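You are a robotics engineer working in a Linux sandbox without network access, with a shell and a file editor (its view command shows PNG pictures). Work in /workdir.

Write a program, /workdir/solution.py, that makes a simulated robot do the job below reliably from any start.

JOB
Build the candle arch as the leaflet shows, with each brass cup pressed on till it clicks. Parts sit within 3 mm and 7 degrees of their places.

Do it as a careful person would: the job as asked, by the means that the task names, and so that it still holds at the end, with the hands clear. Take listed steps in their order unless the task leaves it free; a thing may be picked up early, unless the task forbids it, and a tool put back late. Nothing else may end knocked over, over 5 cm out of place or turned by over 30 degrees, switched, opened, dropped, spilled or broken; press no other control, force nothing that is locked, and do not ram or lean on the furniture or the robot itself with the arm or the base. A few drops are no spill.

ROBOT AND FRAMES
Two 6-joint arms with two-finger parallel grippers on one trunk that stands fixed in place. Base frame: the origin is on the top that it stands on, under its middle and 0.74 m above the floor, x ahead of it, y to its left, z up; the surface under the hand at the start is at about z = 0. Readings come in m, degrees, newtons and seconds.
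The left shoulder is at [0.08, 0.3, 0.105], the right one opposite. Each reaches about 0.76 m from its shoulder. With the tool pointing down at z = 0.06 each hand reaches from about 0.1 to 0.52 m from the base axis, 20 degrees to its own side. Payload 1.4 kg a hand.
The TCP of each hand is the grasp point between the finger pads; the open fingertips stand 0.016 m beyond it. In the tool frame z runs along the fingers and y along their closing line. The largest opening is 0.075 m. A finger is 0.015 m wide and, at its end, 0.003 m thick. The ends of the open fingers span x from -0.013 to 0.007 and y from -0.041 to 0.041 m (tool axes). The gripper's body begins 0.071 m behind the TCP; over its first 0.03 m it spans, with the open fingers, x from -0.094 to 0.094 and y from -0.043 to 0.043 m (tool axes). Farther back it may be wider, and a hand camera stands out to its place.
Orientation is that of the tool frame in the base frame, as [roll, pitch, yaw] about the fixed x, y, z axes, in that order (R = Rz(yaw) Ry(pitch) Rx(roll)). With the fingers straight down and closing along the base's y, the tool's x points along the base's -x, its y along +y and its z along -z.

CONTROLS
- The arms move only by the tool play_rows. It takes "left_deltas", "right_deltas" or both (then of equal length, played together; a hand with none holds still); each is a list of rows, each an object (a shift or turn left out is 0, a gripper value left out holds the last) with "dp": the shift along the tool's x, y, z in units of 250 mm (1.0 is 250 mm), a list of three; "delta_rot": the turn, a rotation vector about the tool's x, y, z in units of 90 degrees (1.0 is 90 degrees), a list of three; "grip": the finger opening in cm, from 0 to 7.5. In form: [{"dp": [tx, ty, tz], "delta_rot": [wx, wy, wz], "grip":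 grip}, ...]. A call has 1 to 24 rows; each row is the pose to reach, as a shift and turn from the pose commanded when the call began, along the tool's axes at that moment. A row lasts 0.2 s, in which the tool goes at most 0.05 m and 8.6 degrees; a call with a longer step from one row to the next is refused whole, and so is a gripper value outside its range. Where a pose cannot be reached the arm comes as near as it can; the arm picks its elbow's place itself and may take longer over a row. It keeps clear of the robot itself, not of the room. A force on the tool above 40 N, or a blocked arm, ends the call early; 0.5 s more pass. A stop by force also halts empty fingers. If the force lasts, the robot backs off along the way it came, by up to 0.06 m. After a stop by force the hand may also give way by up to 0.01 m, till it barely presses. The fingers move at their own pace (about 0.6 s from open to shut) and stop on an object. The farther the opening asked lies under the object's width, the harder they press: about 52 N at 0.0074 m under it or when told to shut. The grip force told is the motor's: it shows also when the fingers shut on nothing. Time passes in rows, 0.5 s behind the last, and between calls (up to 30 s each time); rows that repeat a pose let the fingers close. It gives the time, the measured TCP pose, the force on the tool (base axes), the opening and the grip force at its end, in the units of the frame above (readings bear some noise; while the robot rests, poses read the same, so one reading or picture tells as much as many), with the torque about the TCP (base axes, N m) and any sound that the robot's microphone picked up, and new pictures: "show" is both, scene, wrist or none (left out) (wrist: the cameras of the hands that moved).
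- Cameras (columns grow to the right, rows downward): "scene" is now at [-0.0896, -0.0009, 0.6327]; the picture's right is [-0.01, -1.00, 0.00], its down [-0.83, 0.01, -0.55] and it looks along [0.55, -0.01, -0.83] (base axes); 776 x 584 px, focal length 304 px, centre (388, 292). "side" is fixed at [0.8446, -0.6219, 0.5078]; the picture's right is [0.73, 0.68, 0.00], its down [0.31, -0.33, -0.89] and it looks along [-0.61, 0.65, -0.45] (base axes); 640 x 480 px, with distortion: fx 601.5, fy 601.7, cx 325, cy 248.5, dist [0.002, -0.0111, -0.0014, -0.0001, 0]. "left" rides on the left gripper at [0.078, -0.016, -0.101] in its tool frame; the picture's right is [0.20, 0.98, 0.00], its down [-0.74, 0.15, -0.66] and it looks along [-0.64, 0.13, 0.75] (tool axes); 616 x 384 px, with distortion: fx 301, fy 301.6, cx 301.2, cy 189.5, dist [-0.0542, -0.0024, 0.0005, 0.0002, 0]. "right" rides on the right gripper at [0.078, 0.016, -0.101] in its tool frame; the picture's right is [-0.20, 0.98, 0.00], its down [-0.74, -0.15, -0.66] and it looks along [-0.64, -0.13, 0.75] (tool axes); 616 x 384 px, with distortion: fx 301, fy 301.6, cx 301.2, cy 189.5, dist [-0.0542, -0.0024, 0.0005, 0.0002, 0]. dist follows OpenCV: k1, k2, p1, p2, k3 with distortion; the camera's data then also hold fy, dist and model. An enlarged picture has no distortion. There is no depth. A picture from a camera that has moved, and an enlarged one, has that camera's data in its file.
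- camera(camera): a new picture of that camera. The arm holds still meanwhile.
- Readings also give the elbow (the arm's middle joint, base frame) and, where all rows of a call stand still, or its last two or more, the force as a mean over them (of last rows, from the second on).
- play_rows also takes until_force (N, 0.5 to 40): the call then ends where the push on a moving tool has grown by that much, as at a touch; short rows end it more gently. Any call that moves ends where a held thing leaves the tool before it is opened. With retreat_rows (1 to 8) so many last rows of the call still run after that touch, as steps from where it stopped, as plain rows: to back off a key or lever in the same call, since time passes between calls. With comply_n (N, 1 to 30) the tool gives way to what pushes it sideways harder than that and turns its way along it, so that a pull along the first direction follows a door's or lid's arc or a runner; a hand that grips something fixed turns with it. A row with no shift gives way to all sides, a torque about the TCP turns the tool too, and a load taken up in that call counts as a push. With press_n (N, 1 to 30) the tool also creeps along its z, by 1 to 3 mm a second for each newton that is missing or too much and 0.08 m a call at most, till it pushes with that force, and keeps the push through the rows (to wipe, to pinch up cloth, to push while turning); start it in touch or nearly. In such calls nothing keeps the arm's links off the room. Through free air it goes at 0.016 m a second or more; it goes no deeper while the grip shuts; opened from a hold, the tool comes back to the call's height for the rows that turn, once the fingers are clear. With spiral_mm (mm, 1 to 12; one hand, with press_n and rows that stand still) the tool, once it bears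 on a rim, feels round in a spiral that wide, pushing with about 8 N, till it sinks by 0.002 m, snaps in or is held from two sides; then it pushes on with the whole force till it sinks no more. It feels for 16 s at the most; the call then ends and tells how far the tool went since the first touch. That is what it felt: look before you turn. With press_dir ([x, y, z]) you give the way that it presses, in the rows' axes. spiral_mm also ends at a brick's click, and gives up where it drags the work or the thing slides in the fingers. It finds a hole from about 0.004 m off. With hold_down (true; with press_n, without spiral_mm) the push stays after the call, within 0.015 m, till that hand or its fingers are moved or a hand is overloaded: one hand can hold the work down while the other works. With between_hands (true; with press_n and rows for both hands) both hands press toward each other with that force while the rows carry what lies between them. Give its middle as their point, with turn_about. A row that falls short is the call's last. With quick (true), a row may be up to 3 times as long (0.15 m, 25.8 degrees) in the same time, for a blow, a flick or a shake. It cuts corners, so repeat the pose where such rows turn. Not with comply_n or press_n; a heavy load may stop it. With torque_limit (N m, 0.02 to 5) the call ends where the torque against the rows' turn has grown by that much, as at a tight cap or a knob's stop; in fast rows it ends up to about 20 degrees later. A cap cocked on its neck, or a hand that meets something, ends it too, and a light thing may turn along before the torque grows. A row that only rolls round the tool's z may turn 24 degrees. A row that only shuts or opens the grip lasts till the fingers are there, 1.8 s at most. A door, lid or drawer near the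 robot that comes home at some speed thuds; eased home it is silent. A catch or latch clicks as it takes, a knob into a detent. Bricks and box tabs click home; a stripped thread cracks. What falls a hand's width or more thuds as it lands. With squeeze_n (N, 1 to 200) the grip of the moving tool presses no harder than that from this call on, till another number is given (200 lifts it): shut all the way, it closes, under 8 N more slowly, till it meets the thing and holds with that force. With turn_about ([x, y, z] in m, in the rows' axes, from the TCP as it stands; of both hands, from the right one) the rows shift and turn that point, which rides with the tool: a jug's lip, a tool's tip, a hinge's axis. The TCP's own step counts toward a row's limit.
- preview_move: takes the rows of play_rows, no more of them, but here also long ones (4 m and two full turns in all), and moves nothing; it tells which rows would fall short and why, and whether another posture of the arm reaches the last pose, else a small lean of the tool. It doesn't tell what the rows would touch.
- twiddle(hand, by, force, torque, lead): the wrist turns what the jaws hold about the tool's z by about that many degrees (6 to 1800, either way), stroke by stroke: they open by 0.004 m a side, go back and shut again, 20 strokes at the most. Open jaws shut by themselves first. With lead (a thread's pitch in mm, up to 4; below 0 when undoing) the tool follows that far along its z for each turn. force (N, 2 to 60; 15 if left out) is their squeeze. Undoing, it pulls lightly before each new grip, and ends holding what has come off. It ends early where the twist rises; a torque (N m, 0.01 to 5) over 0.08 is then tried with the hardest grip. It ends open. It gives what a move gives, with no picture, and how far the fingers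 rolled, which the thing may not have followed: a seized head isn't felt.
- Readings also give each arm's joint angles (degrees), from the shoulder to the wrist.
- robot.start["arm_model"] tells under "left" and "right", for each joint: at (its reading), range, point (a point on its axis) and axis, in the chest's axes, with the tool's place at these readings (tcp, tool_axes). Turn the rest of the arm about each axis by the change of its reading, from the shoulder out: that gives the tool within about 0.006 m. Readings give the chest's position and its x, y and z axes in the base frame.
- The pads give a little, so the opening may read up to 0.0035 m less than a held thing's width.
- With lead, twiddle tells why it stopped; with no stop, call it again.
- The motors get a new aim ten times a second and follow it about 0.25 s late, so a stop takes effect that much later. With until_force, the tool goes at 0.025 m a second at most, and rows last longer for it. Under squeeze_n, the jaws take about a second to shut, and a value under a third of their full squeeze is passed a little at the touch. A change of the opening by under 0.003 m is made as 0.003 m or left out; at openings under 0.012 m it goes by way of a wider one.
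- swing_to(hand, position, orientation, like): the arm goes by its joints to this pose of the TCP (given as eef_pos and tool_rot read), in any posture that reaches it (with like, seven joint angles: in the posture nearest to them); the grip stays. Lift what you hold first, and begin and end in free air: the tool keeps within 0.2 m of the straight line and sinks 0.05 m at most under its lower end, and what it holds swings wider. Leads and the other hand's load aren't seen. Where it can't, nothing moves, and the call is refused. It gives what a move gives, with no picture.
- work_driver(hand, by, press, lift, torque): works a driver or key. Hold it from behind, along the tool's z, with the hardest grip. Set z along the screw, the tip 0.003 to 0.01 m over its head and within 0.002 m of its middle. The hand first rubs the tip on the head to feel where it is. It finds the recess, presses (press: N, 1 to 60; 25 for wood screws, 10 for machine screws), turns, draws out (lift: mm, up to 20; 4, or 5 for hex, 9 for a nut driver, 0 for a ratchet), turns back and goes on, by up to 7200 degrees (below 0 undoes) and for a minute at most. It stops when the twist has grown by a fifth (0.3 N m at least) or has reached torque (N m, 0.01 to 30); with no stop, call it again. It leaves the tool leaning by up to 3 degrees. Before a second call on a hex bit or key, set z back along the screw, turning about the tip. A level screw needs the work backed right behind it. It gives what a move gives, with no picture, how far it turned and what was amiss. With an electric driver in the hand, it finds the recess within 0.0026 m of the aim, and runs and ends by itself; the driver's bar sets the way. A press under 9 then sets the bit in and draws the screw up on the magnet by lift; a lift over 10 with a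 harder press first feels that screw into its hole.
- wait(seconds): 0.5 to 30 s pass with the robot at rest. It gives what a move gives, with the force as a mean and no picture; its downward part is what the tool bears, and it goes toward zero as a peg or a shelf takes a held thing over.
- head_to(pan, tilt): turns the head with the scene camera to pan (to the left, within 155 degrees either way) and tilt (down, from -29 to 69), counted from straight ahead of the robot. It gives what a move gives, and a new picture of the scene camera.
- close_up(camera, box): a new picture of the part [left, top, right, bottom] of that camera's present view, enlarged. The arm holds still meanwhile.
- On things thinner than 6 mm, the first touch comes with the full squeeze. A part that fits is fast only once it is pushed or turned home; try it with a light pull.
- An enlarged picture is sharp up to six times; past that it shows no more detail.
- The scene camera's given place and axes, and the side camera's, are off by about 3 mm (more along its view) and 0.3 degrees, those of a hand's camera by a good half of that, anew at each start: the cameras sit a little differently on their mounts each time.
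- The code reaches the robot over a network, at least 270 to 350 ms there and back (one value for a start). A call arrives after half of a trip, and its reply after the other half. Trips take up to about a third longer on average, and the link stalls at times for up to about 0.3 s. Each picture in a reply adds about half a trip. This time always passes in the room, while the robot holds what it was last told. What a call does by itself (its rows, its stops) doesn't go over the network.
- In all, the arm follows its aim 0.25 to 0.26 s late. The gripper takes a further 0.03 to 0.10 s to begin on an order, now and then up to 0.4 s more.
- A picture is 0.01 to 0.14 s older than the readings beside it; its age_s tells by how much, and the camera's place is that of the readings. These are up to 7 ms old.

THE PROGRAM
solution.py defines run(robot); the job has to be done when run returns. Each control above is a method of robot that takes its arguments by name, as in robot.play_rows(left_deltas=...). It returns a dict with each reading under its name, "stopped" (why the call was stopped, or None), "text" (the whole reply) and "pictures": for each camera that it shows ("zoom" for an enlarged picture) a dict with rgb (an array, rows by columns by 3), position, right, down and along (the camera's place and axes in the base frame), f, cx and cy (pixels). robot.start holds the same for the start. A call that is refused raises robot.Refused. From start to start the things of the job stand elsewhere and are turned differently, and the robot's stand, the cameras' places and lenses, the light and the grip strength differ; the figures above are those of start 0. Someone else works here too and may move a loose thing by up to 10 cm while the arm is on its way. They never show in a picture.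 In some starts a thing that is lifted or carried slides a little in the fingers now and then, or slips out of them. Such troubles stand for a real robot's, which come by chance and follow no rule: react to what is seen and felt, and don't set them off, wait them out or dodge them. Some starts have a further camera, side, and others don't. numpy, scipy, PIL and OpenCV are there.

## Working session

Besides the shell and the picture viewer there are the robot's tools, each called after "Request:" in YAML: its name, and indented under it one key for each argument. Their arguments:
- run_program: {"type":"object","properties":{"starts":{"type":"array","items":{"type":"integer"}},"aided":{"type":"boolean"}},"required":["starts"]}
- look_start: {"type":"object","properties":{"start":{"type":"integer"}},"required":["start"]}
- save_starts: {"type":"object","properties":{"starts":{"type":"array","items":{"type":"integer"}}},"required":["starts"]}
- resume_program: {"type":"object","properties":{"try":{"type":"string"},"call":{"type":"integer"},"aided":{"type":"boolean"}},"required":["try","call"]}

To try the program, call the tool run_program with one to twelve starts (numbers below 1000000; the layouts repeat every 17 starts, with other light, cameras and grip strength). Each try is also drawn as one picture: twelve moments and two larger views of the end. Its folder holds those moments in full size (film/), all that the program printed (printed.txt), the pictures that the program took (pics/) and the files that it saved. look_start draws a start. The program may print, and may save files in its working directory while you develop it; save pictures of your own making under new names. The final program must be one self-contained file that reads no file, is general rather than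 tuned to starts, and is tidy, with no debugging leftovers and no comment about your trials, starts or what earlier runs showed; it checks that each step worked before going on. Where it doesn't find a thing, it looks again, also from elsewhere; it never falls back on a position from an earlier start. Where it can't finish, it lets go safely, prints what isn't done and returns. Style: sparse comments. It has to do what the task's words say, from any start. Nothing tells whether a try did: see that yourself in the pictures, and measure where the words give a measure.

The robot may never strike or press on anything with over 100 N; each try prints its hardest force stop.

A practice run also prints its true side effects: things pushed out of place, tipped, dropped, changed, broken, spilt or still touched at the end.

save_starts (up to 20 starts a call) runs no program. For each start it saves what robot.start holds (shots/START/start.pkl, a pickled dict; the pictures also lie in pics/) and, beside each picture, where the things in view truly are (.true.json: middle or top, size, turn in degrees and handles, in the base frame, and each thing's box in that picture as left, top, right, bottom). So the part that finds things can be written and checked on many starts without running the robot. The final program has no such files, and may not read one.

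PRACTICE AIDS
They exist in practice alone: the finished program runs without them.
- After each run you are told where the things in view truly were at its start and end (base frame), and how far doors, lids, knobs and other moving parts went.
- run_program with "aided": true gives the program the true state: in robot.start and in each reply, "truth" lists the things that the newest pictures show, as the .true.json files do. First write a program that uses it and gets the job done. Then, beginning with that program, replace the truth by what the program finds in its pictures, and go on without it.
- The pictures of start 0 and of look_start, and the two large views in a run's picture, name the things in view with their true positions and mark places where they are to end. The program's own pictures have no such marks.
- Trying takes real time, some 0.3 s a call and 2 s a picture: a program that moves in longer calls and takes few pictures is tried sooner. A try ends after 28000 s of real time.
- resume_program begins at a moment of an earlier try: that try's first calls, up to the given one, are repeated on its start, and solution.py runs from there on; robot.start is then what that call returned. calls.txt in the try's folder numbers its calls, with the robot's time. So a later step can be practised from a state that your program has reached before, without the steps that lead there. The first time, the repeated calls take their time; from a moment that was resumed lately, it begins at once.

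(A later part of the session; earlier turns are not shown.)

Request:
resume_program:
  try: "042_start298"
  call: 125
  aided: true

```text
start 298: the program ran to its end; ended at 1174 s after 392 calls; force stops 0; side effects: none; picture: runs/043_start298/film.png
truly, at the start (base frame, m): candle arch foot middle [0.288, 0.092, 0.014], turned -95.0 degrees; short column middle [0.347, 0.509, 0.035], turned -5.0 degrees; medium column middle [0.261, 0.482, 0.047], turned -47.0 degrees; tall column middle [0.29, 0.395, 0.06], turned -90.0 degrees; medium column middle [0.406, 0.478, 0.039], turned 100.0 degrees; short column middle [0.323, 0.282, 0.035], turned -171.0 degrees; wooden heart middle [0.222, 0.475, 0.034], turned -90.0 degrees; wooden star middle [0.222, 0.395, 0.039], turned -90.0 degrees; wooden heart middle [0.222, 0.315, 0.034], turned -90.0 degrees; arch candle middle [0.36, -0.139, 0.052], turned -90.0 degrees; arch candle middle [0.36, -0.187, 0.052], turned -90.0 degrees; arch candle middle [0.36, -0.235, 0.052], turned -90.0 degrees; arch candle middle [0.36, -0.283, 0.052], turned -90.0 degrees; arch candle middle [0.36, -0.331, 0.052], turned -90.0 degrees; brass candle cup middle [0.233, -0.103, 0.017], turned -19.0 degrees; brass candle cup middle [0.171, -0.216, 0.016], turned -96.0 degrees
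truly, at the end (base frame, m): candle arch foot middle [0.288, 0.092, 0.014], turned -95.0 degrees; short column middle [0.347, 0.508, 0.035], turned -5.0 degrees; medium column middle [0.261, 0.481, 0.047], turned -47.0 degrees; tall column middle [0.29, 0.394, 0.06], turned -90.0 degrees; medium column middle [0.406, 0.478, 0.039], turned 100.0 degrees; short column middle [0.324, 0.281, 0.035], turned -171.0 degrees; wooden heart middle [0.222, 0.474, 0.034], turned -90.0 degrees; wooden star middle [0.43, -0.42, 0.011], turned -48.0 degrees; wooden heart middle [0.269, 0.184, 0.04], turned -95.0 degrees; arch candle middle [0.36, -0.139, 0.052], turned -90.0 degrees; arch candle middle [0.36, -0.187, 0.052], turned -90.0 degrees; arch candle middle [0.36, -0.235, 0.052], turned -90.0 degrees; arch candle middle [0.36, -0.283, 0.052], turned -90.0 degrees; arch candle middle [0.36, -0.331, 0.052], turned -90.0 degrees; brass candle cup middle [0.233, -0.103, 0.017], turned -19.0 degrees; brass candle cup middle [0.171, -0.216, 0.016], turned -96.0 degrees
c27 Trying again: there is no way to bring a star to its place.
c91 Trying again: the star is not where it was.
c147 Trying again: the star is not where it was.
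c164 Trying again: the star did not stay where it was put.
c189 Trying again: a star cannot be found.
c214 Trying again: a star cannot be found.
c239 Trying again: a star cannot be found.
c264 Trying again: a star cannot be found.
c289 Trying again: a star cannot be found.
c314 Trying again: a star cannot be found.
c339 Trying again: a star cannot be found.
c364 Trying again: a star cannot be found.
c389 Trying again: a star cannot be found.
c392 Not done: ['placing a star', 'placing a heart', 'placing a short column', 'placing a short column', 'placing a medium column', 'placing a medium column', 'placing a tall column', 'placing a cup', 'placing a cup', 'placing a cup', 'placing a cup', 'placing a cup', 'placing a candle', 'placing a candle', 'placing a candle', 'placing a candle', 'placing a candle']
```

```bash
cd /workdir && grep -v "review\|fixture" runs/043_start298/dbg.txt | cut -c1-220 | head -90; ls runs/043_start298 | head -40
```

```text
c5 search: missing [] looks at []
c5 plan heart left 41 cost 5.2 direct
c8   near 0.86 [-0.4 -1.3  0.4 -1.   0.4 -0.2] far 0.86 [-0.2 -1.8  0.6 -1.5  0.1 -0.3]
c8     [fit c8] true-est [-1.   0.7  0.8] tilt 13 est 13
c8 seize heart [217.6 315.4  33.2] moved [-0.1 -0.5  0.2] share [0.95, 0.75] q [ 50. -20.  44.  72. -23. -34.] open 12.0
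c12   gap 10.7 miss [-1.  -0.1 -0.2] force [-1.7  1.2  0.2]
c16   near 0.9 [-0.1  0.2  1.2  0.3  2.1 -0.2] far 0.91 [-0.1  0.2  1.2  0.3  2.1 -0.2]
c16     [fit c16] true-est [ 0.6 -0.2  1.4] tilt 2 est 2
c16 aim heart share [[0.83, 0.9], [0.95, 0.98], [0.95, 0.98]] hold [-0.2  0.2  1.2  0.2  2.1 -0.2] foot [-0.1 -0.3] at [ 0.6 -1.4 40.6] q [ -2. -11.  37.  64. -24. -85.]
c19   near 0.91 [-0.1 -0.   0.   0.2  0.  -0.2] far 0.91 [-0.1 -0.   0.   0.2  0.  -0.2]
c19     [fit c19] true-est [-0.2  0.6  1.2] tilt 0 est 1
c19 aim heart share [[0.83, 0.9], [0.95, 0.98], [0.95, 0.98]] hold [-0.1 -0.   0.   0.1  0.  -0.1] foot [-0.1  0. ] at [ 1.1 -0.5 23.8] q [ -3. -11.  40.  60. -22. -87.]
c20   above [ 0.   0.2 17.7] [-0.4  0.1  1. ]
c21   lowered 7 5 False [-0.4  0.2  8.3] [ 0.2 -0.3  1.6]
c22   lowered -4 7 True [ 0.6 -0.3 -1. ] [ 0.4 -0.5 -0.8]
c27   near 0.86 [-0.1  0.4 -0.6  0.  -0.1 -0.1] far 0.87 [-0.1  0.8 -0.6  0.5 -0.2  0.1]
c27     [fit c27] true-est [0.2 0.  0.7] tilt 0 est 0
c27   left [0.81, 0.84] 0.0 [-0.1  0.2 -0.7 -0.1 -0.1 -0. ] foot [-0.2  0.5]
c27 Trying again: there is no way to bring a star to its place.
c35 search: missing [] looks at []
c35 plan star left 119 cost 93.5 relay
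c39   near 0.68 [-0.4  0.1  0.8  1.6 -0.5  0.3] far 0.65 [-0.4  0.2  0.8  2.  -2.3  0.4]
c39     [fit c39] true-est [ 0.   0.3 -0.1] tilt 90 est 90
c39 seize star [255.6 332.2  14.1] moved [-0.5  0.1  1.4] share [0.69, 0.67] q [  3. -17.  42.  64.  -2. 105.] open 12.0
c43   gap 44.1 miss [-0.1 -0.1 -0.4] force [-0.7 -0.4  0.1]
c47   near 0.81 [-0.9  0.2  0.3  0.5 -1.3  0. ] far 0.8 [-1.   0.2  0.3  0.5 -1.2  0. ]
c47     [fit c47] true-est [-1.2 -0.   1.3] tilt 90 est 91
c49 put down [-1.6  0.9 -1.  -0.1 -0.2 -0.2] [212.  -2.   6.] 90 [-0.8  0.  -0.2]
c54   near 0.83 [-0.6  0.8 -1.8 -0.9 -0.  -0.3] far 0.82 [-0.6  0.7 -2.  -1.3  0.5 -0.3]
c54     [fit c54] true-est [-1.8 -0.4  2.6] tilt 90 est 91
c54   left [0.82, 0.84] 0.0 [-0.4  0.5 -2.1 -0.9 -0.3 -0.3] foot [-0.2  0. ]
c54 plan star right 167 cost 96.7 relay
c60   near 0.7 [-0.3  1.2  0.2  0.8  0.4 -0. ] far 0.68 [-0.3  1.1  0.1  1.9  0.7 -0.1]
c60     [fit c60] true-est [-0.1  0.1  2. ] tilt 90 est 90
c60 seize star [189.5  21.6   4. ] moved [-0.2  1.   0.6] share [0.7, 0.0] q [ 75.  24.   1.  67.   2. -57.] open 12.0
c65   gap 44.1 miss [-0.   0.4 -0.3] force [-0.1 -0.4  1.9]
c70   near 0.73 [-1.5 -0.  -0.3  0.5  2.2  0.1] far 0.73 [-1.5 -0.  -0.3  0.5  2.2  0. ]
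c70     [fit c70] true-est [-1.2  1.9  0.8] tilt 90 est 90
c72 put down [-0.6 -0.3 -0.5  0.1  0.2 -0.2] [ 470. -169.    6.] 90 [-1.9 -0.9 -0.6]
c77   near 0.75 [-0.  -0.2  0.1  0.2  3.   0.1] far 0.74 [-0.  -0.2  0.4  0.4  4.6 -0.1]
c77     [fit c77] true-est [0.2 0.6 0.1] tilt 90 est 90
c77   left [0.68, 0.83] 0.0 [ 0.2 -0.4 -0.1 -0.   3.5 -0.4] foot [ 1.3 -0.1]
c77 plan star right 161 cost 49.8 direct
c80   near 0.72 [-0.2 -0.9  0.4  0.2  1.5 -0.5] far 0.73 [-0.3 -0.9  0.7  0.7  2.7 -0.5]
c80     [fit c80] true-est [-0.7  0.7  0. ] tilt 90 est 90
c80 seize star [ 469.8 -201.2    6. ] moved [-0.2 -0.8  0.1] share [0.66, 0.82] q [ -6.  40. -16.  73.  24.  87.] open 6.0
c86   gap 44.3 miss [-0.8  0.5  1.5] force [ 0.  -1.6  5.3]
c91   near 0.34 [-0.  -0.4 -2.7 -0.6  1.7  0.1] far 0.34 [ 1.5 -0.5 -2.9 -0.4  4.4  0. ]
c91     [fit c91] true-est [ 0.3 -0.2 -0.5] tilt 3 est 1
c91 aim star share [[0.32, 0.0], [0.93, 0.0], [0.93, 0.0]] hold [-0.4 -0.3 -2.6 -0.6  1.5  0.1] foot [-0.8 -0.4] at [ 1.7  0.2 41.5] q [ 82.  31.  -6.  61. -66.  86.]
c91 Trying again: the star is not where it was.
c98 plan star right 0 cost 9.1 relay
c101   near 0.74 [-1.3  0.2 -0.2 -0.6 -2.1 -0.1] far 0.74 [-1.4  0.2 -0.2 -0.6 -2.1 -0.1]
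c101     [fit c101] true-est [-0.8  0.3 -0.3] tilt 88 est 89
c103 put down [-0.8  3.6  1.9  0.2  0.   0.5] [ 470. -169.    6.] 90 [-0.6 -0.9  0.1]
c108   near 0.68 [-0.   2.6  0.4  1.1  2.   0.1] far 0.73 [-0.2  2.7  1.1  1.3  5.4  0. ]
c108     [fit c108] true-est [-0.7  0.6 -0.3] tilt 90 est 91
c108   left [0.63, 0.81] 0.0 [ 0.1  2.6  0.9  1.1  5.3 -0. ] foot [0. 0.]
c114 search: missing [] looks at []
c114 plan star right 167 cost 97.7 relay
c118   near 0.68 [-1.  -0.9 -0.3 -0.  -0.3  0.1] far 0.68 [-1.  -0.9 -0.5 -0.3 -0.6  0.2]
c118     [fit c118] true-est [-0.6  1.  -0.1] tilt 90 est 91
c118 seize star [ 469.7 -197.3    6.1] moved [-1.  -0.8 -0.2] share [0.55, 0.82] q [  5.  42. -27.  82.   3.  97.] open 6.0
c123   gap 44.5 miss [-0.1  0.6  0.7] force [2.  0.3 3.1]
c128   near 0.56 [-0.1  0.2 -1.5  1.2 -0.1  1. ] far 0.57 [-0.1  0.2 -1.5  1.2 -0.1  1. ]
c128     [fit c128] true-est [ 1.1  0.  -0.2] tilt 89 est 89
c130 put down [ 0.4  0.4  1.6 -0.1 -0.2 -0.2] [ 470. -331.    6.] 90 [0.  0.3 1.4]
c135   near 0.76 [-0.  -0.8  0.2  1.2 -0.2 -0.3] far 0.76 [-0.  -0.8  0.1  1.3 -0.3 -0.3]
c135     [fit c135] true-est [ 0.7  0.5 -0.7] tilt 90 est 89
c135   left [0.73, 0.77] 0.0 [ 0.2 -0.4  0.3  0.8  0.   0. ] foot [0. 0.]
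c135 plan star right 161 cost 31.6 direct
c138   near 0.8 [ 0.1 -0.2  0.2  0.2 -0.5 -0. ] far 0.77 [ 0.1 -0.2  0.5 -0.1 -1.2 -0.1]
c138     [fit c138] true-est [ 1.   0.4 -1. ] tilt 90 est 89
c138 seize star [ 470.1 -300.7    7. ] moved [-0.1 -0.3  0.2] share [0.79, 0.76] q [ 17.  42. -21.  77. -19. -69.] open 12.0
c143   gap 44.1 miss [-0.4  0.4 -1. ] force [-1.3 -0.2  1.1]
c147   near 0.28 [ 0.7 -0.3 -0.4  0.2 -0.3 -0.1] far 0.28 [ 0.8 -0.3 -0.4  0.3  0.  -0.1]
c147     [fit c147] true-est [-0.7  0.1 -0.2] tilt 0 est 1
c147 aim star share [[0.29, 0.0], [0.92, 0.0], [0.92, 0.0]] hold [ 0.6 -0.3 -0.4  0.2 -0.2 -0.1] foot [-0.3  0.5] at [ 2.3  1.1 44.2] q [ 82.  29.  -4.  58. -66.  84.]
c147 Trying again: the star is not where it was.
c154 plan star right 0 cost 20.8 relay
c157   near 0.58 [-1.1  0.3 -0.1 -0.2  1.9 -0.7] far 0.59 [-1.1  0.3 -0.1 -0.3  2.  -0.8]
c157     [fit c157] true-est [-0.9 -0.  -1.1] tilt 92 est 91
c159 put down [ 3.2  3.  14.9  1.1 -0.7  0.1] [ 452. -398.    6.] 90 [ 0.2 -0.4  2.2]
c164   near 0.22 [-0.6 -1.2  3.3 -2.1  2.5 -2.8] far 0.22 [-0.5 -1.4  3.8 -1.4  2.5 -3.2]
c164     [fit c164] true-est [-0.3  0.1  0.2] tilt 87 est 87
c164   left [0.29, 0.13] 0.0 [-0.7 -0.8  3.  -2.2  2.6 -2.8] foot [0. 0.]
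c164 Trying again: the star did not stay where it was put.
c171     fit star [259.8  94.8  45. ] 0 0 0.0 0.0 0
c171     fit star [259.8  94.8  51. ] 0 0 0.0 0.0 0
c171    BEST star [259.8  94.8  51. ] 0 [(0.0, -29.1, 0), (0.0, -29.4, 0)] 2
calls.txt
dbg.txt
film
film.png
fit_c101.jpg
fit_c108.jpg
fit_c118.jpg
fit_c128.jpg
fit_c135.jpg
fit_c138.jpg
fit_c147.jpg
fit_c157.jpg
fit_c16.jpg
fit_c164.jpg
fit_c19.jpg
fit_c27.jpg
fit_c39.jpg
fit_c47.jpg
fit_c54.jpg
fit_c60.jpg
fit_c70.jpg
fit_c77.jpg
fit_c8.jpg
fit_c80.jpg
fit_c91.jpg
log.pkl
pics
printed.txt
solution.py
st
```

View /workdir/runs/043_start298/film.png

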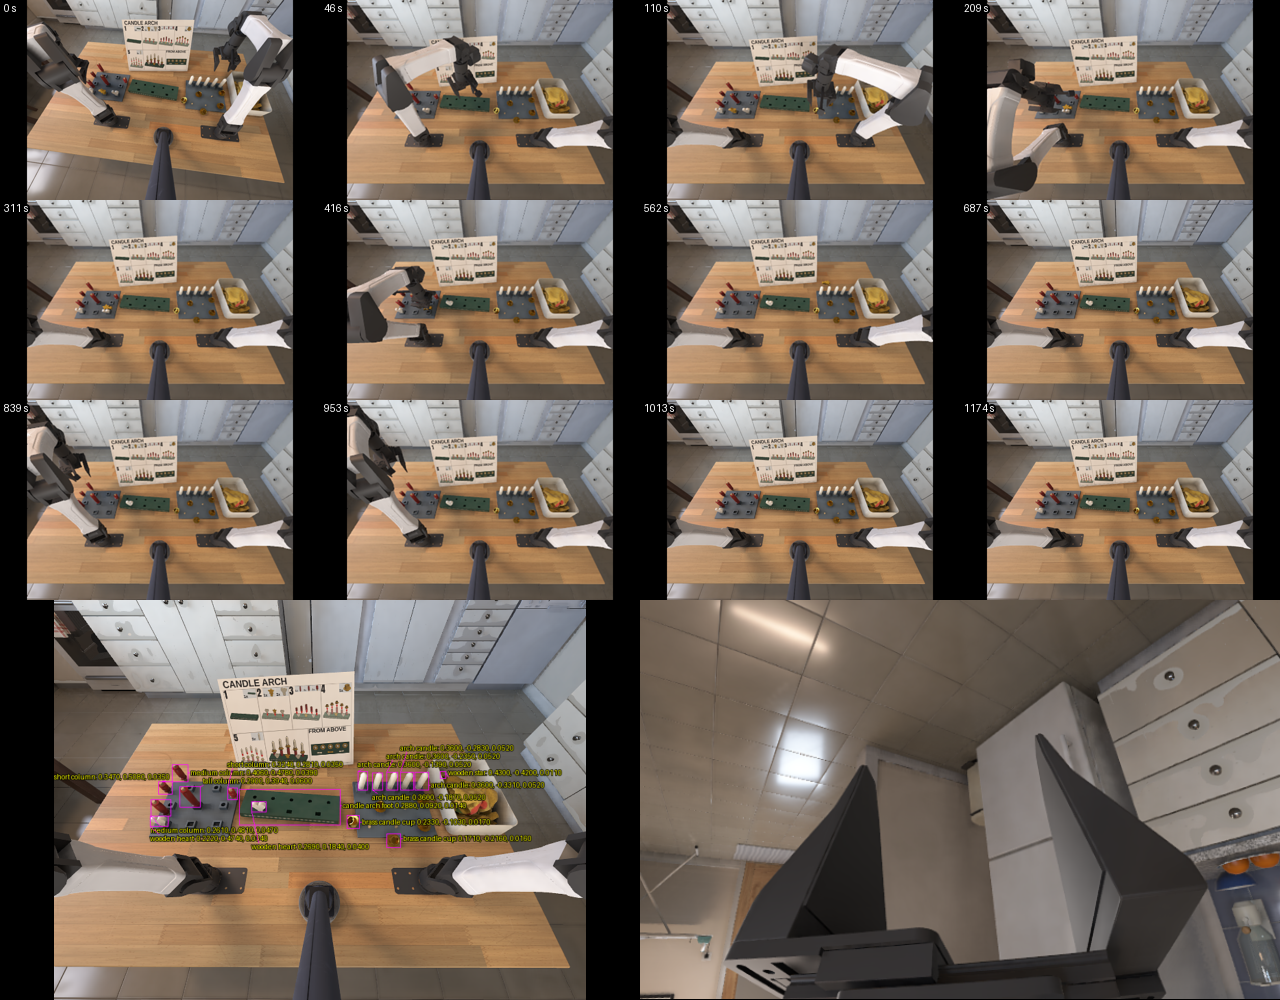

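```bash
cd /workdir && python3 -c "
import cv2,numpy as np
ims=[cv2.imread(f'runs/043_start298/fit_c{n}.jpg') for n in (91,147,164)]
cv2.imwrite('dev/m.png',np.vstack(ims))"; cat dev/src/40_fit.py; sed -n 1,154p dev/src/30_view.py
```

```text
# ---------------------------------------------------------------- fitting

RANDOM = np.random.default_rng(0)


def climb(score, seeds, spread, rounds=5, count=400, shrink=.6):
    """Random search around the best seeds so far. Gives the best point and its score."""
    spread, values = np.array(spread, float), score(seeds)
    for _ in range(rounds):
        best = np.argsort(-values)[:8]
        tries = seeds[RANDOM.choice(best, count)] + RANDOM.normal(size=(count, len(spread))) * spread
        seeds, values = np.vstack([seeds[best], tries]), np.r_[values[best], score(tries)]
        spread *= shrink
    return seeds[values.argmax()], values.max()


class Fit:
    """Adjusts unknowns until the outlines of the things lie on the edges in the views."""

    def __init__(self, views, things, unknowns, others=()):
        self.views, self.things = views, things
        self.scene = [thing for thing in dict.fromkeys([*things, *others]) if thing.shape.colour != 'robot']
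        self.free = [(u, k) for u in dict.fromkeys(unknowns) for k in np.flatnonzero(u.sigma)]
        self.support, self.spread = {}, None

    def value(self):
        return np.array([u.value[k] / u.sigma[k] for u, k in self.free])

    def step(self, change):
        for (u, k), amount in zip(self.free, change):
            u.value[k] += amount * u.sigma[k]

    def basis(self, body):
        pose, unknowns, basis = body.pose, body.unknowns, np.zeros((6, len(self.free)))
        for column, (u, k) in enumerate(self.free):
            if u in unknowns:
                u.value[k] += .01 * u.sigma[k]
                basis[:, column] = offset(pose, body.pose) / .01
                u.value[k] -= .01 * u.sigma[k]
        return basis

    def outlines(self):
        """Each outline, with the pixels that its points move for each unknown."""
        outlines = [o for view in self.views for o in Drawing(view, self.scene).edges(self.things)]
        bases = {body: self.basis(body) for body in {body for o in outlines for body in o.flows}}
        return [(o, sum(flow @ bases[body] for body, flow in o.flows.items())) for o in outlines]

    def search(self, *widths):
        """Coarse search, with edges taken as that many mm wide in turn."""
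        spread = 1.
        for width in widths:
            outlines = self.outlines()
            thin, value = 1 + sum(len(o.uv) for o, _ in outlines) // 700, self.value()

            def score(changes):
                total = -.002 * ((value + changes) ** 2).sum(1)
                for o, flow in outlines:
                    uv = o.uv[::thin] + np.einsum('nik,ck->cni', flow[::thin], changes, optimize=True)
                    across = (o.normal * np.maximum(2, width * o.scale)[:, None])[::thin]
                    total += o.view.contrast(o.colour, uv, across).sum(1) * thin / points
                return total
            points = sum(len(o.uv) for o, _ in outlines)
            seeds = np.vstack([0 * value, RANDOM.normal(size=(900, len(value))) * spread])
            self.step(climb(score, seeds, [spread / 2.5] * len(value), 3, 300)[0])
            spread /= 3
        return self

    def refine(self, *reaches):
        """Least squares, looking for each edge within that many mm in turn."""
        for reach in reaches:
            outlines = self.outlines()
            self.support = {}
            if not outlines:
                break
            slope = np.vstack([np.einsum('ni,nik->nk', o.normal, flow) for o, flow in outlines])
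            miss, sure = np.hstack([o.match(reach) for o, _ in outlines])
            scale = np.hstack([o.scale for o, _ in outlines])
            # The shiny lip of a bore tells only roughly where it lies.
            blur = np.hstack([np.full(len(o.uv), 6 if o.colour == 'bore' else 1) for o, _ in outlines])
            noise, slack = blur * np.hypot(1, .45 * scale), np.hypot(.9, .4 * reach * scale)
            value, change = self.value(), np.zeros(len(self.free))
            for _ in range(6):
                weight = sure / (1 + ((miss - slope @ change) / slack) ** 2) ** 2
                pull = slope.T * (weight / noise ** 2)
                self.spread = np.linalg.inv(pull @ slope + np.eye(len(value)))
                change = self.spread @ (pull @ miss - value)
            self.step(change)
            close = sure * (abs(miss - slope @ change) < np.hypot(1.3, .6 * scale))
            for (o, _), hits in zip(outlines, np.split(close, np.cumsum([len(o.uv) for o, _ in outlines]))):
                self.support[o.view, o.thing, o.colour] = hits
        return self

    def hits(self, thing=None, view=None, colour=None):
        return np.hstack([[]] + [hits for key, hits in self.support.items()
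                                 if all(a is None or a == b for a, b in zip((view, thing, colour), key))])

    def share(self, *which, **named):
        """The share of the expected edge points that was found."""
        hits = self.hits(*which, **named)
        return hits.sum() / (len(hits) + 4)

    def denies(self, thing):
        """Whether the thing should be in sight, and no view shows it."""
        hits = [self.hits(thing, view) for view in self.views]
        return sum(map(len, hits)) > 15 and all(h.sum() < .33 * (len(h) + 6) for h in hits)

    def doubt(self, body):
        basis = self.basis(body)
        return basis @ self.spread @ basis.T
# ---------------------------------------------------------------- pictures

def ramp(value, zero, one):
    return np.clip((value - zero) / (one - zero), 0, 1)


def sample(image, uv):
    flat = uv.reshape(-1, 2).astype(np.float32)
    rows = np.resize(flat, (len(flat) // 4096 + 1, min(4096, max(1, len(flat))), 2))
    values = cv2.remap(image, rows, None, cv2.INTER_LINEAR, borderMode=cv2.BORDER_REPLICATE)
    return values.reshape((-1,) + image.shape[2:])[:len(flat)].reshape(uv.shape[:-1] + image.shape[2:])


def colour_maps(rgb):
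    """How much each pixel looks like each material, judged against the wood of the table."""
    r, g, b = np.log(cv2.GaussianBlur(rgb.astype(np.float32), (0, 0), .8) + 8).transpose(2, 0, 1)
    warm, gold = r - g, g - b
    wood = (abs(warm - .3) < .14) & (abs(gold - .38) < .17) & (r > 4.4)
    if wood.mean() > .04:
        cast = np.clip((.29, .37) - np.percentile([warm[wood], gold[wood]], 60, axis=1), -.04, .04)
        warm, gold, r = warm + cast[0], gold + cast[1], r + 5.2 - np.median(r[wood])
    red, brass, pale = ramp(warm - gold, .1, .5), ramp(gold, .55, .9), ramp(warm + gold, .55, .35)
    maps = {'red': red, 'brass': brass, 'yellow': ramp(gold, .5, .8), 'hole': g / -.6, 'robot': r / -.6,
            'green': ramp(warm, .2, -.12), 'slate': ramp(warm + gold, .5, .15) * ramp(r, 5.3, 5.05),
            'white': pale * ramp(r + 1.5 * np.clip(warm + gold, 0, .25), 4.8, 5.05) * ramp(warm, -.12, -.04),
            'beech': ramp(warm + gold, .15, .35) * (1 - red) * (1 - brass), 'wood': (1 - pale) * (1 - red) * (1 - brass)}
    maps = {colour: image.astype(np.float16) for colour, image in maps.items()}
    return dict(maps, wall=maps['brass'], bore=maps['brass'])


class View(Body):
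    """A picture without distortion. `cover` holds the robot's own parts in it."""

    def __init__(self, picture, base, error, parent=None, cover=()):
        super().__init__(base, error, parent)
        self.cover = list(cover)
        self.f, self.centre = picture['f'], np.array([picture['cx'], picture['cy']])
        self.rgb = picture['rgb']
        if 'dist' in picture:
            lens = np.array([[self.f, 0, self.centre[0]], [0, picture['fy'], self.centre[1]], [0, 0, 1]])
            ideal = lens.copy()
            ideal[1, 1] = self.f
            self.rgb = cv2.undistort(self.rgb, lens, np.array(picture['dist']), None, ideal)
        self.size = np.array(self.rgb.shape[1::-1])
        self.light = cv2.GaussianBlur((self.rgb.astype(np.float32) / 255) ** 2.2, (0, 0), .7)
        self.maps = colour_maps(self.rgb)

    def pixels(self, local):
        return local[..., :2] / np.maximum(local[..., 2:], 1) * self.f + self.centre

    def project(self, points):
        return self.pixels(carry(inverse(self.pose), points))

    def looks(self, colour, uv):
        u, v = np.moveaxis(np.clip(uv + .5, 0, self.size - 1).astype(int), -1, 0)
        return self.maps[colour][v, u].astype(np.float32)

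    def contrast(self, colour, uv, across):
        return np.clip(self.looks(colour, uv - across) - self.looks(colour, uv + across), 0, 1)

    def shows(self, uv, margin=2):
        return ((uv >= margin) & (uv <= self.size - 1 - margin)).all(-1)

    def ground(self, uv, z=0):
        pose = self.pose
        rays = np.c_[(uv - self.centre) / self.f, np.ones(len(uv))] @ pose[:3, :3].T
        return pose[:3, 3] + rays * ((z - pose[2, 3]) / np.minimum(rays[:, 2:], -1e-3))


class Drawing:
    """The things as a view should show them, painted piece by piece from far to near."""

    def __init__(self, view, things):
        eye, back = view.pose[:3, 3], inverse(view.pose)
        self.view, self.pieces = view, []
        for thing in list(things) + view.cover:
            pose = thing.pose
            to_camera, to_world, level = back @ pose, shift(*-eye) @ pose, (eye - pose[:3, 3]) @ pose[:3, 2]
            for k, (colour, points) in enumerate(thing.shape.pieces):
                if thing.sunk:
                    if points[:, 2].max() <= thing.sunk:
                        continue
                    points = np.maximum(points, (-np.inf, -np.inf, thing.sunk))
                middle = points.mean(0)
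                x, y, z = to_world[:3, :3] @ ((0, 0, thing.shape.height / 2) if thing.shape in KIT else middle) + to_world[:3, 3]
                far = np.hypot(x, y) + .2 * abs(z) + abs(middle[2] - level) / 1000
                if k < thing.shape.flat:
                    far = 1e5 - 100 * points[:, 2].max() - k
                local = points @ to_camera[:3, :3].T + to_camera[:3, 3]
                ahead = local[:, 2] > 8
                uv = view.pixels(local[ahead]).astype(np.float32)
                if len(uv) > 2 and (uv.max(0) > 0).all() and (uv.min(0) < view.size).all():
                    hull = cv2.convexHull(uv, returnPoints=False).ravel()
                    self.pieces.append((-far if colour != 'robot' else 0, thing, colour, points[ahead][hull], uv[hull]))
        self.pieces.sort(key=lambda piece: piece[0])
        self.index = np.full(view.size[::-1], -1, np.int16)
        for k, piece in enumerate(self.pieces):
            cv2.fillConvexPoly(self.index, (piece[4] * 16).astype(np.int32), k, shift=4)

    def mask(self, test):
        return np.array([test(piece[1], piece[2]) for piece in self.pieces] + [False])[self.index]

    def edges(self, things):
        """Visible points on the outlines of the things, where the colour changes."""
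        view, found = self.view, {}
        colours = np.array([piece[2] for piece in self.pieces] + [''])
        for k, (_, thing, colour, points, uv) in enumerate(self.pieces):
            if thing not in things:
                continue
            run = np.roll(uv, -1, 0) - uv
            way = np.r_[0, np.cumsum(np.minimum(norm(run), 600))]
            count = int(np.clip(way[-1] / 3, 8, 160 if colour in ('green', 'slate') else 50))
            side, share = np.divmod(np.interp((np.arange(count) + .5) * way[-1] / count, way, np.arange(len(way))), 1)
            side = side.astype(int)
            at = points[side] + share[:, None] * (np.roll(points, -1, 0) - points)[side]
            normal, seen = unit(run[side, ::-1] * (1, -1)), view.project(carry(thing.pose, at))
            u, v = np.clip(seen + .5 + normal * np.array([-1.5, 2.5])[:, None, None], 0, view.size - 1).astype(int).T
            inner, outer = self.index[v, u].T
            keep = view.shows(seen, 5) & (colours[inner] == colour) & (colours[outer] != colour) & (outer < k)
            found.setdefault((thing, colour), []).append(np.c_[at, normal][keep])
        found = {key: np.vstack(rows) for key, rows in found.items()}
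        return [Outline(view, *key, rows[:, :3], rows[:, 3:]) for key, rows in found.items() if len(rows)]


class Outline:
    """Edge points of one colour on one thing in one view."""

    def __init__(self, view, thing, colour, points, normal):
        self.view, self.thing, self.colour, self.normal = view, thing, colour, normal
        eye, pose = view.pose, thing.pose
        world = carry(pose, points)
        local = carry(inverse(eye), world)
        self.uv, self.scale = view.pixels(local), view.f / local[:, 2]
        flow = (eye[:3, :2].T - (local[:, :2] / local[:, 2:])[..., None] * eye[:3, 2]) * self.scale[:, None, None]
        self.flows = {thing: np.concatenate([flow, np.cross((world - pose[:3, 3])[:, None], flow)], -1),
                      view: -np.concatenate([flow, np.cross((world - eye[:3, 3])[:, None], flow)], -1)}

    def match(self, reach):
        """How many pixels out the real edge lies, and how sure that is."""
        view, normal = self.view, self.normal[:, None]
        reach = np.maximum(2.5, reach * self.scale)[:, None]
        steps = np.arange(-np.ceil(reach.max()) - 2, np.ceil(reach.max()) + 2.1, .5)
        line = self.uv[:, None] + normal * steps[:, None]
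        profile = sum(sample(view.light, line + k * normal[..., ::-1] * (1, -1)) for k in (-1, 0, 1)) / 3
        slope = norm(profile[:, 3:] - profile[:, :-3]) / (norm(profile).mean(1, keepdims=True) + .01)
        steps, line = steps[1:-2] + .25, line[:, 1:-2] + normal / 4
        right = view.contrast(self.colour, line, 2.2 * normal) + .3 * (self.colour in ('beech', 'white', 'wall', 'bore'))
        peak = (slope >= np.roll(slope, 1, 1)) & (slope > np.roll(slope, -1, 1)) & (abs(steps) <= reach)
        score = peak * ramp(slope, .04, .14) * ramp(right, .12, .45)
        rows, best = np.arange(len(line)), (score * np.sqrt(slope) * np.exp(-(steps / reach) ** 2)).argmax(1)
        best = np.clip(best, 1, len(steps) - 2)
        before, top, after = (slope[rows, best + k] for k in (-1, 0, 1))
        miss = steps[best] + np.clip((before - after) / np.minimum(before - 2 * top + after, -1e-6) / 4, -.5, .5)
        return miss, score[rows, best]
```

View /workdir/dev/m.png

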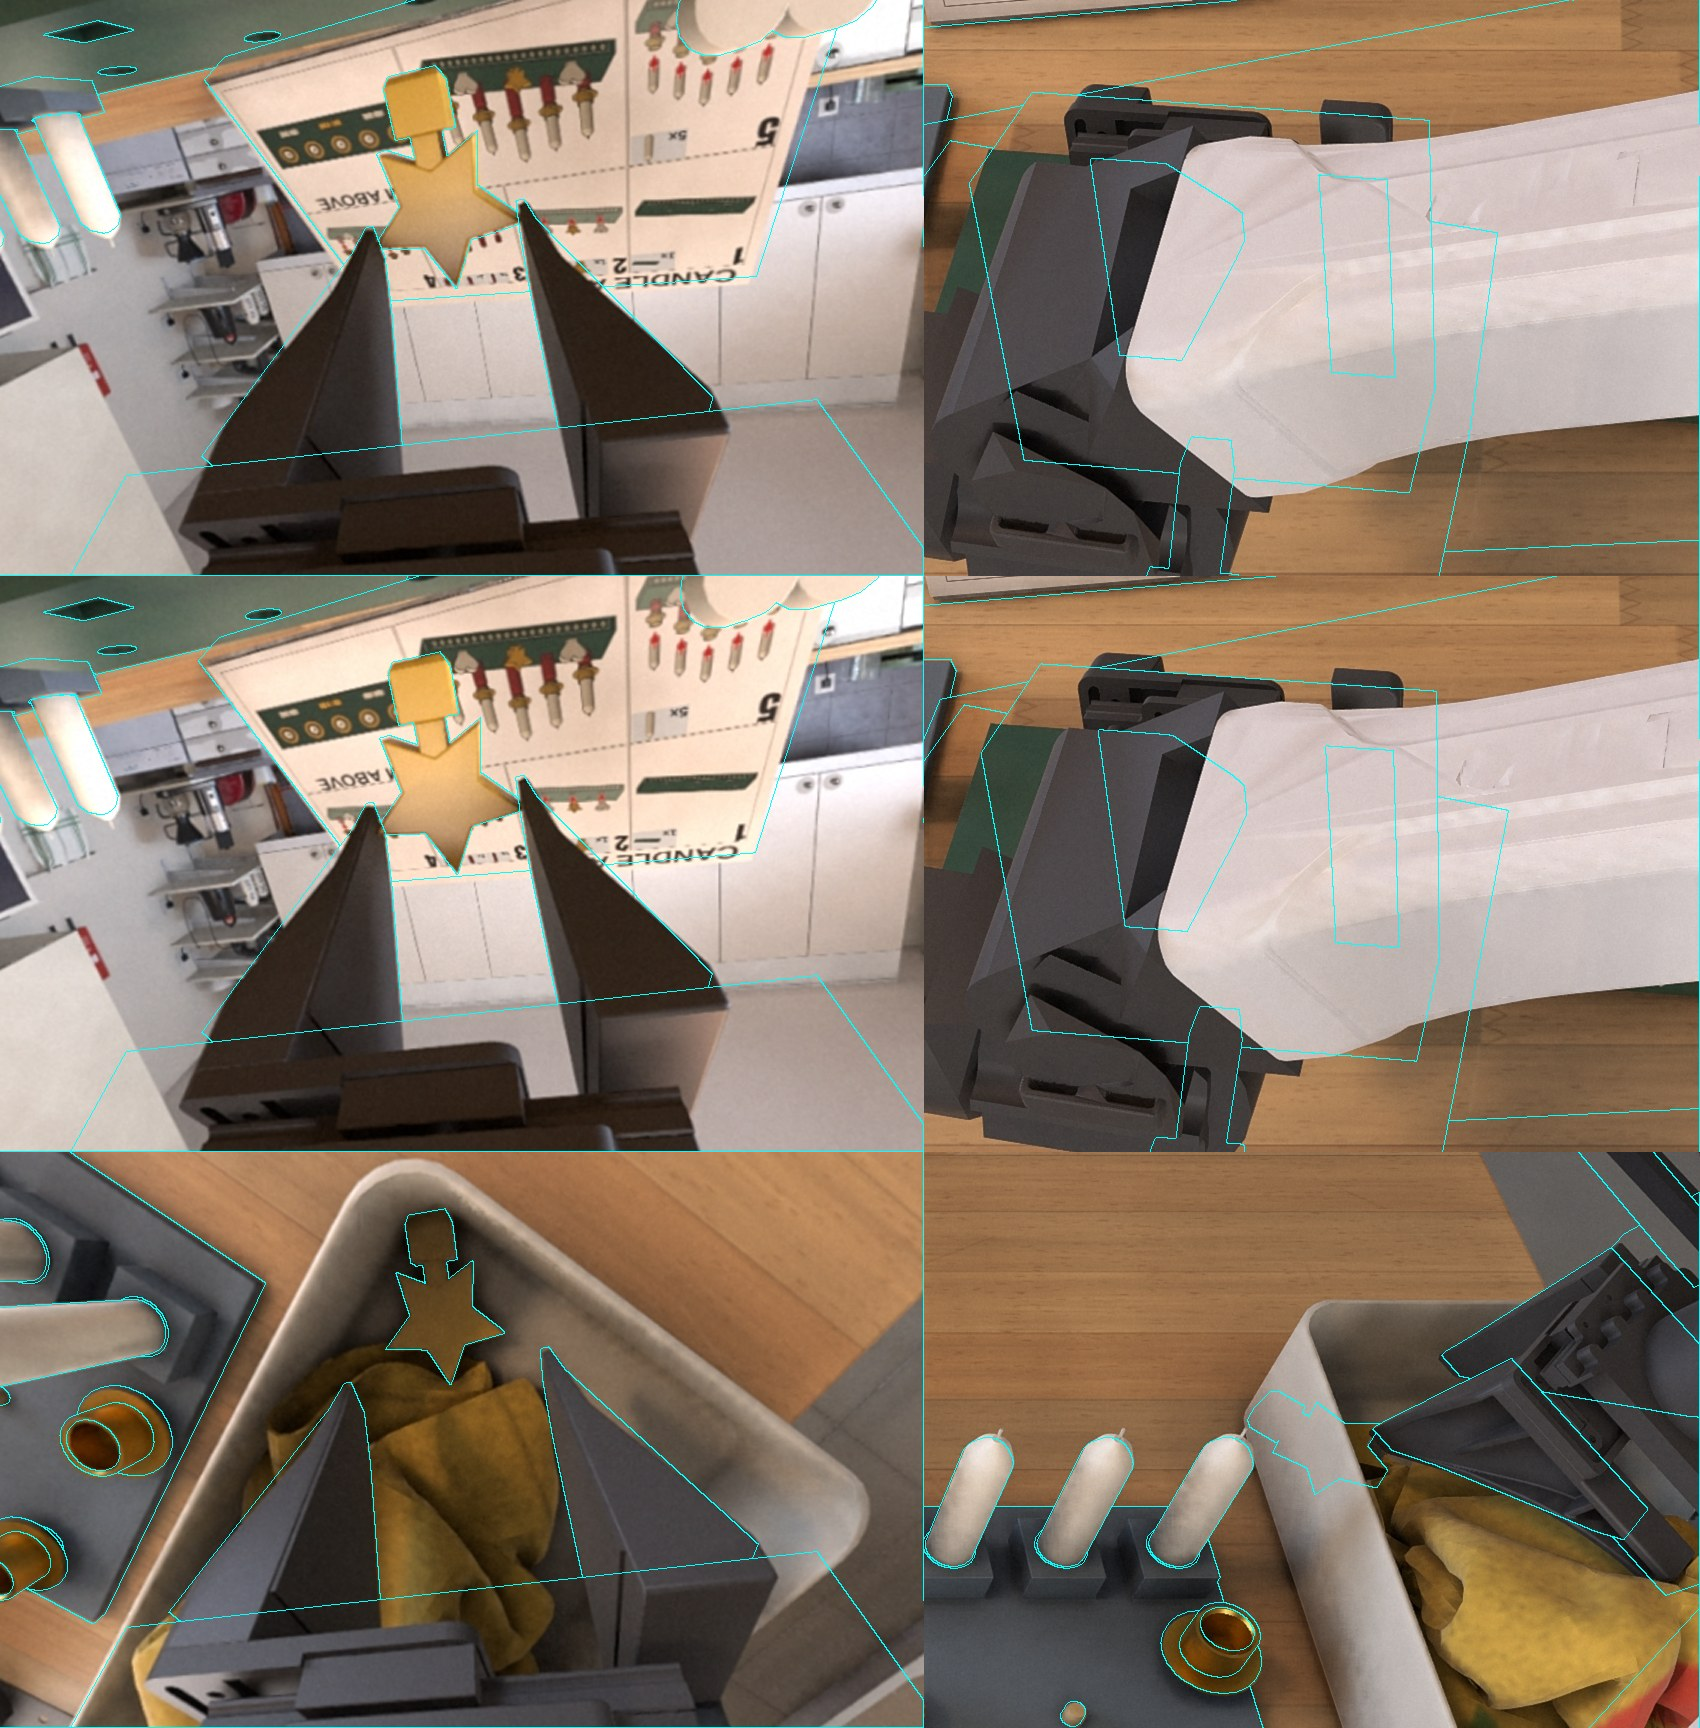

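```bash
cd /workdir && grep "fixture basket" runs/043_start298/dbg.txt runs/042_start298/dbg.txt | tr '\n' ' ' | sed 's,runs/,,g; s,/dbg.txt,,g; s,fixture basket,,g' | cut -c1-1200; echo; sed -n 1,200p dev/src/60_world.py
```

```text
043_start298:c5  0.97 043_start298:c35  0.97 043_start298:c98  0.82 043_start298:c114  0.96 043_start298:c154  0.77 043_start298:c171  0.98 043_start298:c196  0.98 043_start298:c221  0.98 043_start298:c246  0.98 043_start298:c271  0.97 043_start298:c296  0.98 043_start298:c321  0.97 043_start298:c346  0.97 043_start298:c371  0.98 042_start298:c7  0.97 042_start298:c63  0.97 042_start298:c76  0.98 042_start298:c89  0.97 042_start298:c94  0.97 042_start298:c99  0.97 042_start298:c104  0.97 042_start298:c109  0.97 042_start298:c114  0.96 042_start298:c119  0.97 042_start298:c124  0.97 042_start298:c129  0.97 

# ---------------------------------------------------------------- finding things

def ring(length, width, *heights):
    points = block(0, 0, length, width, *heights)
    return points[(abs(points[:, 0]) > length / 2 - 1) | (abs(points[:, 1]) > width / 2 - 1)]


def on_leaflet(points):
    return carry(LEAFLET_LEAN @ shift(z=151) @ turn(Y, -90 * DEG), points)


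TRAY_LOOKS = [('slate', 1, block(0, 0, 225, 195, 8)), ('wood', .7, ring(265, 235, 4))]
LOOKS = {FOOT: [('green', 1, block(0, 0, 290, 75, 28)), ('wood', 1, ring(345, 130, 12))],
         WOOD_TRAY: TRAY_LOOKS, CANDLE_TRAY: TRAY_LOOKS,
         LEAFLET: [('white', 1, on_leaflet(block(0, 0, 290, 413, 0))), ('white', 1, on_leaflet(ring(296, 419, 0))),
                   ('white', -1, on_leaflet(ring(320, 443, 0)))],
         BASKET: [('white', .65, ring(258, 160, 10, 38, 66)), ('wood', -.43, ring(258, 160, 10, 38, 66)),
                  ('yellow', .43, block(0, 0, 130, 70, 75)), ('wood', .6, ring(290, 192, 0, 72))]}
REVERSED = {shape: shift(z=shape.height + (9 if shape in COLUMNS else -3)) @ turn(X, np.pi) for shape in (*COLUMNS, CANDLE)}
NOWHERE = shift(-5000)
SPOTS = np.column_stack(grid(np.arange(-40, 660, 7.), np.arange(-760, 761, 7.), (10, 22, 40, 60)))
GOLD = 'brass', 'wall', 'bore', 'yellow'
ALIKE = {'brass': GOLD, 'yellow': GOLD, 'red': ('red',), 'white': ('white', 'beech') + GOLD}


def locate(view, template, apart):
    """The best place on the table for a template of (colour, weight, points), away from the given things."""
    back = inverse(view.pose)

    def score(where):
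        pose = shift(where[:, 0], where[:, 1]) @ turn(Z, where[:, 2])
        to_camera, total = back @ pose, 0
        for colour, weight, points in template:
            uv = view.pixels(carry(to_camera, points))
            total = total + weight * np.where(view.shows(uv), view.looks(colour, uv), .5).mean(1)
        for thing in apart:
            inside = abs(carry(inverse(thing.pose) @ pose, template[0][2])[..., :2]) < thing.shape.solids[0][1][:2]
            total = total - 3 * inside.all(-1).mean(1)
        return total
    seeds = np.column_stack(grid(np.arange(140, 660, 20), np.arange(-840, 841, 20), np.arange(-90, 90, 12) * DEG))
    (x, y, yaw), value = climb(score, seeds, (9, 9, 5 * DEG))
    return shift(x, y) @ turn(Z, yaw), value


def table_top(view):
    """The rectangle around the light wood in a view from above."""
    x, y = np.meshgrid(np.arange(-300, 900, 7.), np.arange(-1100, 1100, 7.))
    uv = view.project(np.dstack([x, y, 0 * x]))
    wood = view.shows(uv) & (view.looks('wood', uv) > .4) & (sample(view.rgb, uv)[..., 0] > 90)
    wood = cv2.morphologyEx(wood.astype(np.uint8), cv2.MORPH_OPEN, np.ones((9, 9))) > 0
    middle, size, angle = cv2.minAreaRect(np.c_[x[wood], y[wood]].astype(np.float32))
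    return Thing(Shape('table', 'wood', [], [('wood', block(0, 0, *size, 0))]), shift(*middle) @ turn(Z, angle * DEG))


def evidence(view, colour, known):
    """Per pixel: 1 in part-sized patches of the colour that no known thing explains, -2 for another colour in plain sight."""
    def widened(mask, size, how=cv2.MORPH_DILATE):
        return cv2.morphologyEx(mask.astype(np.uint8), how, np.ones((int(size * view.f / view.pose[2, 3] / 2) * 2 + 1,) * 2)) > 0
    drawing = Drawing(view, known)
    explained = drawing.mask(lambda thing, shown: shown in ALIKE[colour] + ('robot', 'other'))
    unsure = drawing.mask(lambda thing, shown: not thing.shape.flat) | (view.maps['white'] > .4)
    image = 3 * ramp(view.maps[colour].astype(np.float32), .1, .7) - 2
    unsure |= widened(image > 0, 18, cv2.MORPH_CLOSE) & (colour == 'red')
    image[unsure] = np.maximum(image[unsure], 0)
    # Beyond the table, the floor looks white.
    image[widened(explained | (drawing.index < 0) & (colour == 'white'), 3)] = 0
    patches = (image > 0) & ~widened(widened(image > 0, 60, cv2.MORPH_OPEN), 60)
    image[(image > 0) & ~widened(patches, 4, cv2.MORPH_OPEN)] = 0
    u, v = np.meshgrid(*map(np.arange, view.size), sparse=True)
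    x, y = (u - view.centre[0]) / view.f, (v - view.centre[1]) / view.f
    steep = -(x * view.pose[2, 0] + y * view.pose[2, 1] + view.pose[2, 2]) / np.sqrt(1 + x * x + y * y)
    return np.pad(image * ramp(steep, .35, .55), 1)


def weigh(images, points):
    """The evidence of all views for each point."""
    total = 0
    for view, image in images.items():
        u, v = np.moveaxis(np.clip(view.project(points) + 1.5, 0, view.size + 1).astype(int), -1, 0)
        total = total + image[v, u]
    return total


def coverage(images, shape, poses):
    """The evidence within the outline of a shape at each pose, in proportion to the outline's area."""
    spread, points, total = np.cov(shape.skin.T), carry(poses, shape.skin), 0
    for view, image in images.items():
        ray = unit(np.einsum('nij,ni->nj', poses[:, :3, :3], point(view.pose) - point(poses)))
        area = np.sqrt(np.linalg.det(spread) * (ray @ np.linalg.inv(spread) * ray).sum(1))
        total = total + area * weigh({view: image}, points).mean(1)
    return total


class World:
    """What is known of the things on the table."""

    def __init__(self, arms):
        self.robot = [Thing(POLE, shift(40) @ turn(Y, -11.7 * DEG))] + [Thing(PLINTH, arm.home) for arm in arms]
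        self.fixtures, self.table = {shape: Thing(shape, NOWHERE) for shape in LOOKS}, None
        self.parts = [Thing(shape, shift(x, y, TRAY_TOP), parent=self.fixtures[tray], sunk=tray.height - TRAY_TOP)
                      for tray in STOCK for shape, (x, y) in STOCK[tray]]

    @property
    def things(self):
        return list(self.fixtures.values()) + self.parts

    def obstacles(self, without=None):
        return [thing for thing in self.things + self.robot if thing is not without]

    def forget(self, part):
        self.parts = [other for other in self.parts if other is not part]

    def missing(self):
        return [shape for shape, count in KIT.items() if sum(part.shape is shape for part in self.parts) < count]

    def surplus(self, part):
        return not part.parent and sum(other.shape is part.shape for other in self.parts) > KIT[part.shape]

    def wanted(self, colour):
        """The shapes to look for in a colour. Columns are alike, so any length is tried while one is missing."""
        if colour == 'red':
            return COLUMNS if sum(part.shape in COLUMNS for part in self.parts) < len(HOLES) else ()
        return [shape for shape in self.missing() if shape.colour == colour]

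    def lost(self):
        return [thing for thing in self.fixtures.values() if thing.shape.flat and thing.base is NOWHERE]

    def floor(self, points):
        """The height of the table, tray or foot under each point."""
        height = np.zeros(points.shape[:-1])
        for thing in self.fixtures.values():
            if thing.shape.flat:
                middle, half, _ = thing.shape.solids[0]
                over = (abs(carry(inverse(thing.pose), points)[..., :2]) < half[:2]).all(-1)
                height[over] = middle[2] + half[2]
        return height

    def resting(self, shape, where):
        """Poses of a part with its middle at (x, y) and turned by (heading, tilt, spin), let down on what is below."""
        x, y, yaw, tilt, spin = where.T
        pose = shift(x, y) @ turn(Z, yaw) @ turn(X, tilt) @ turn(Z, spin) @ shift(z=-shape.height / 2)
        points = carry(pose, shape.points[::1 + len(shape.points) // 130])
        return raised(pose, (self.floor(points) - points[..., 2]).max(-1))

    def sink(self, part):
        """Notes how deep a part stands in a hole."""
        rims = [carry(thing.pose, points).mean(0) - point(part.pose) for thing in self.things
                for colour, points in thing.shape.pieces if colour in ('hole', 'bore')]
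        part.sunk = max([0] + [rim[2] for rim in rims if norm(rim[:2]) < 4 and rim[2] < 20 and lean(part.pose) < .2])

    def find_fixtures(self, scene, tiles):
        """Finds the foot, trays, leaflet and basket. What stands in them goes with them."""
        found, self.table = [], self.table or table_top(scene)
        for shape, thing in self.fixtures.items():
            if shape.flat:
                places = [locate(scene, LOOKS[shape], found)[0]]
                if shape is WOOD_TRAY:
                    places.append(locate(scene, LOOKS[shape], found + [Thing(shape, places[0])])[0])
                poses = [thing.pose] + [place @ turn(Z, angle) for place in places for angle in (0, np.pi)]
                tried = [self.try_fixture(thing, pose, tiles) for pose in poses]
                print('fixture', shape.name, np.round([t[1] for t in tried], 2))  #dbg
                pose, score = max(tried, key=lambda entry: entry[1])
            else:
                pose, score = locate(scene, LOOKS[shape], found)
                print('fixture', shape.name, round(score, 2))  #dbg
                pose = pose @ LEAFLET_LEAN if shape is LEAFLET else pose
            thing.put(pose if score > .7 else NOWHERE, wobble(4, 0, 0, 1))
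            found.append(thing)

    def try_fixture(self, thing, pose, views):
        thing.put(pose, wobble(6, 0, 0, 2))
        stock = [part for part in self.parts if part.parent is thing]
        fit = Fit(views, [thing] + stock, [thing.error], self.things).refine(6, 3, 1.5)
        marks = fit.share(thing, colour='hole') + fit.share(thing, colour='beech') + sum(map(fit.share, stock)) / 4
        return thing.pose, marks + fit.share(thing)

    def find_seated(self, views, seat):
        """Adds a missing part, if its edges show in or just over an open seat."""
        shapes = [shape for shape in self.wanted(seat.shape.colour) if shape is seat.shape or shape in COLUMNS]
        if shapes and not any(norm(point(part.pose) - point(seat.pose)) < 15 for part in self.parts if not part.parent):
            guesses = [(1, shape, raised(seat.pose, height), True) for shape in shapes for height in (0, 6)]
            _, share, part = self.best_guess(closest(views, point(seat.pose, z=seat.depth + 10)), guesses)
            if share > .5:
                self.parts.append(part)

    def find_loose(self, views):
        """Adds the missing parts that show as patches of their colour. Gives the places that want a closer look."""
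        doubtful = []
        for colour in ALIKE:
            untried, refusals = np.ones(len(SPOTS)), 0
            while refusals < 8 and (shapes := self.wanted(colour)):
                images = {view: evidence(view, colour, self.things + [self.table]) for view in views}
                weights = weigh(images, SPOTS) * untried
                if weights.max() < .7:
                    break
                best = SPOTS[weights.argmax()]
                blob = SPOTS[(weights > .4 * weights.max()) & (norm(SPOTS - best) < 50)]
                images = {view: images[view] for view in closest(views, best)}
                guesses = [guess for shape in shapes for guess in self.guesses(images, shape, blob)]
                support, share, part = self.best_guess(list(images), guesses)
```

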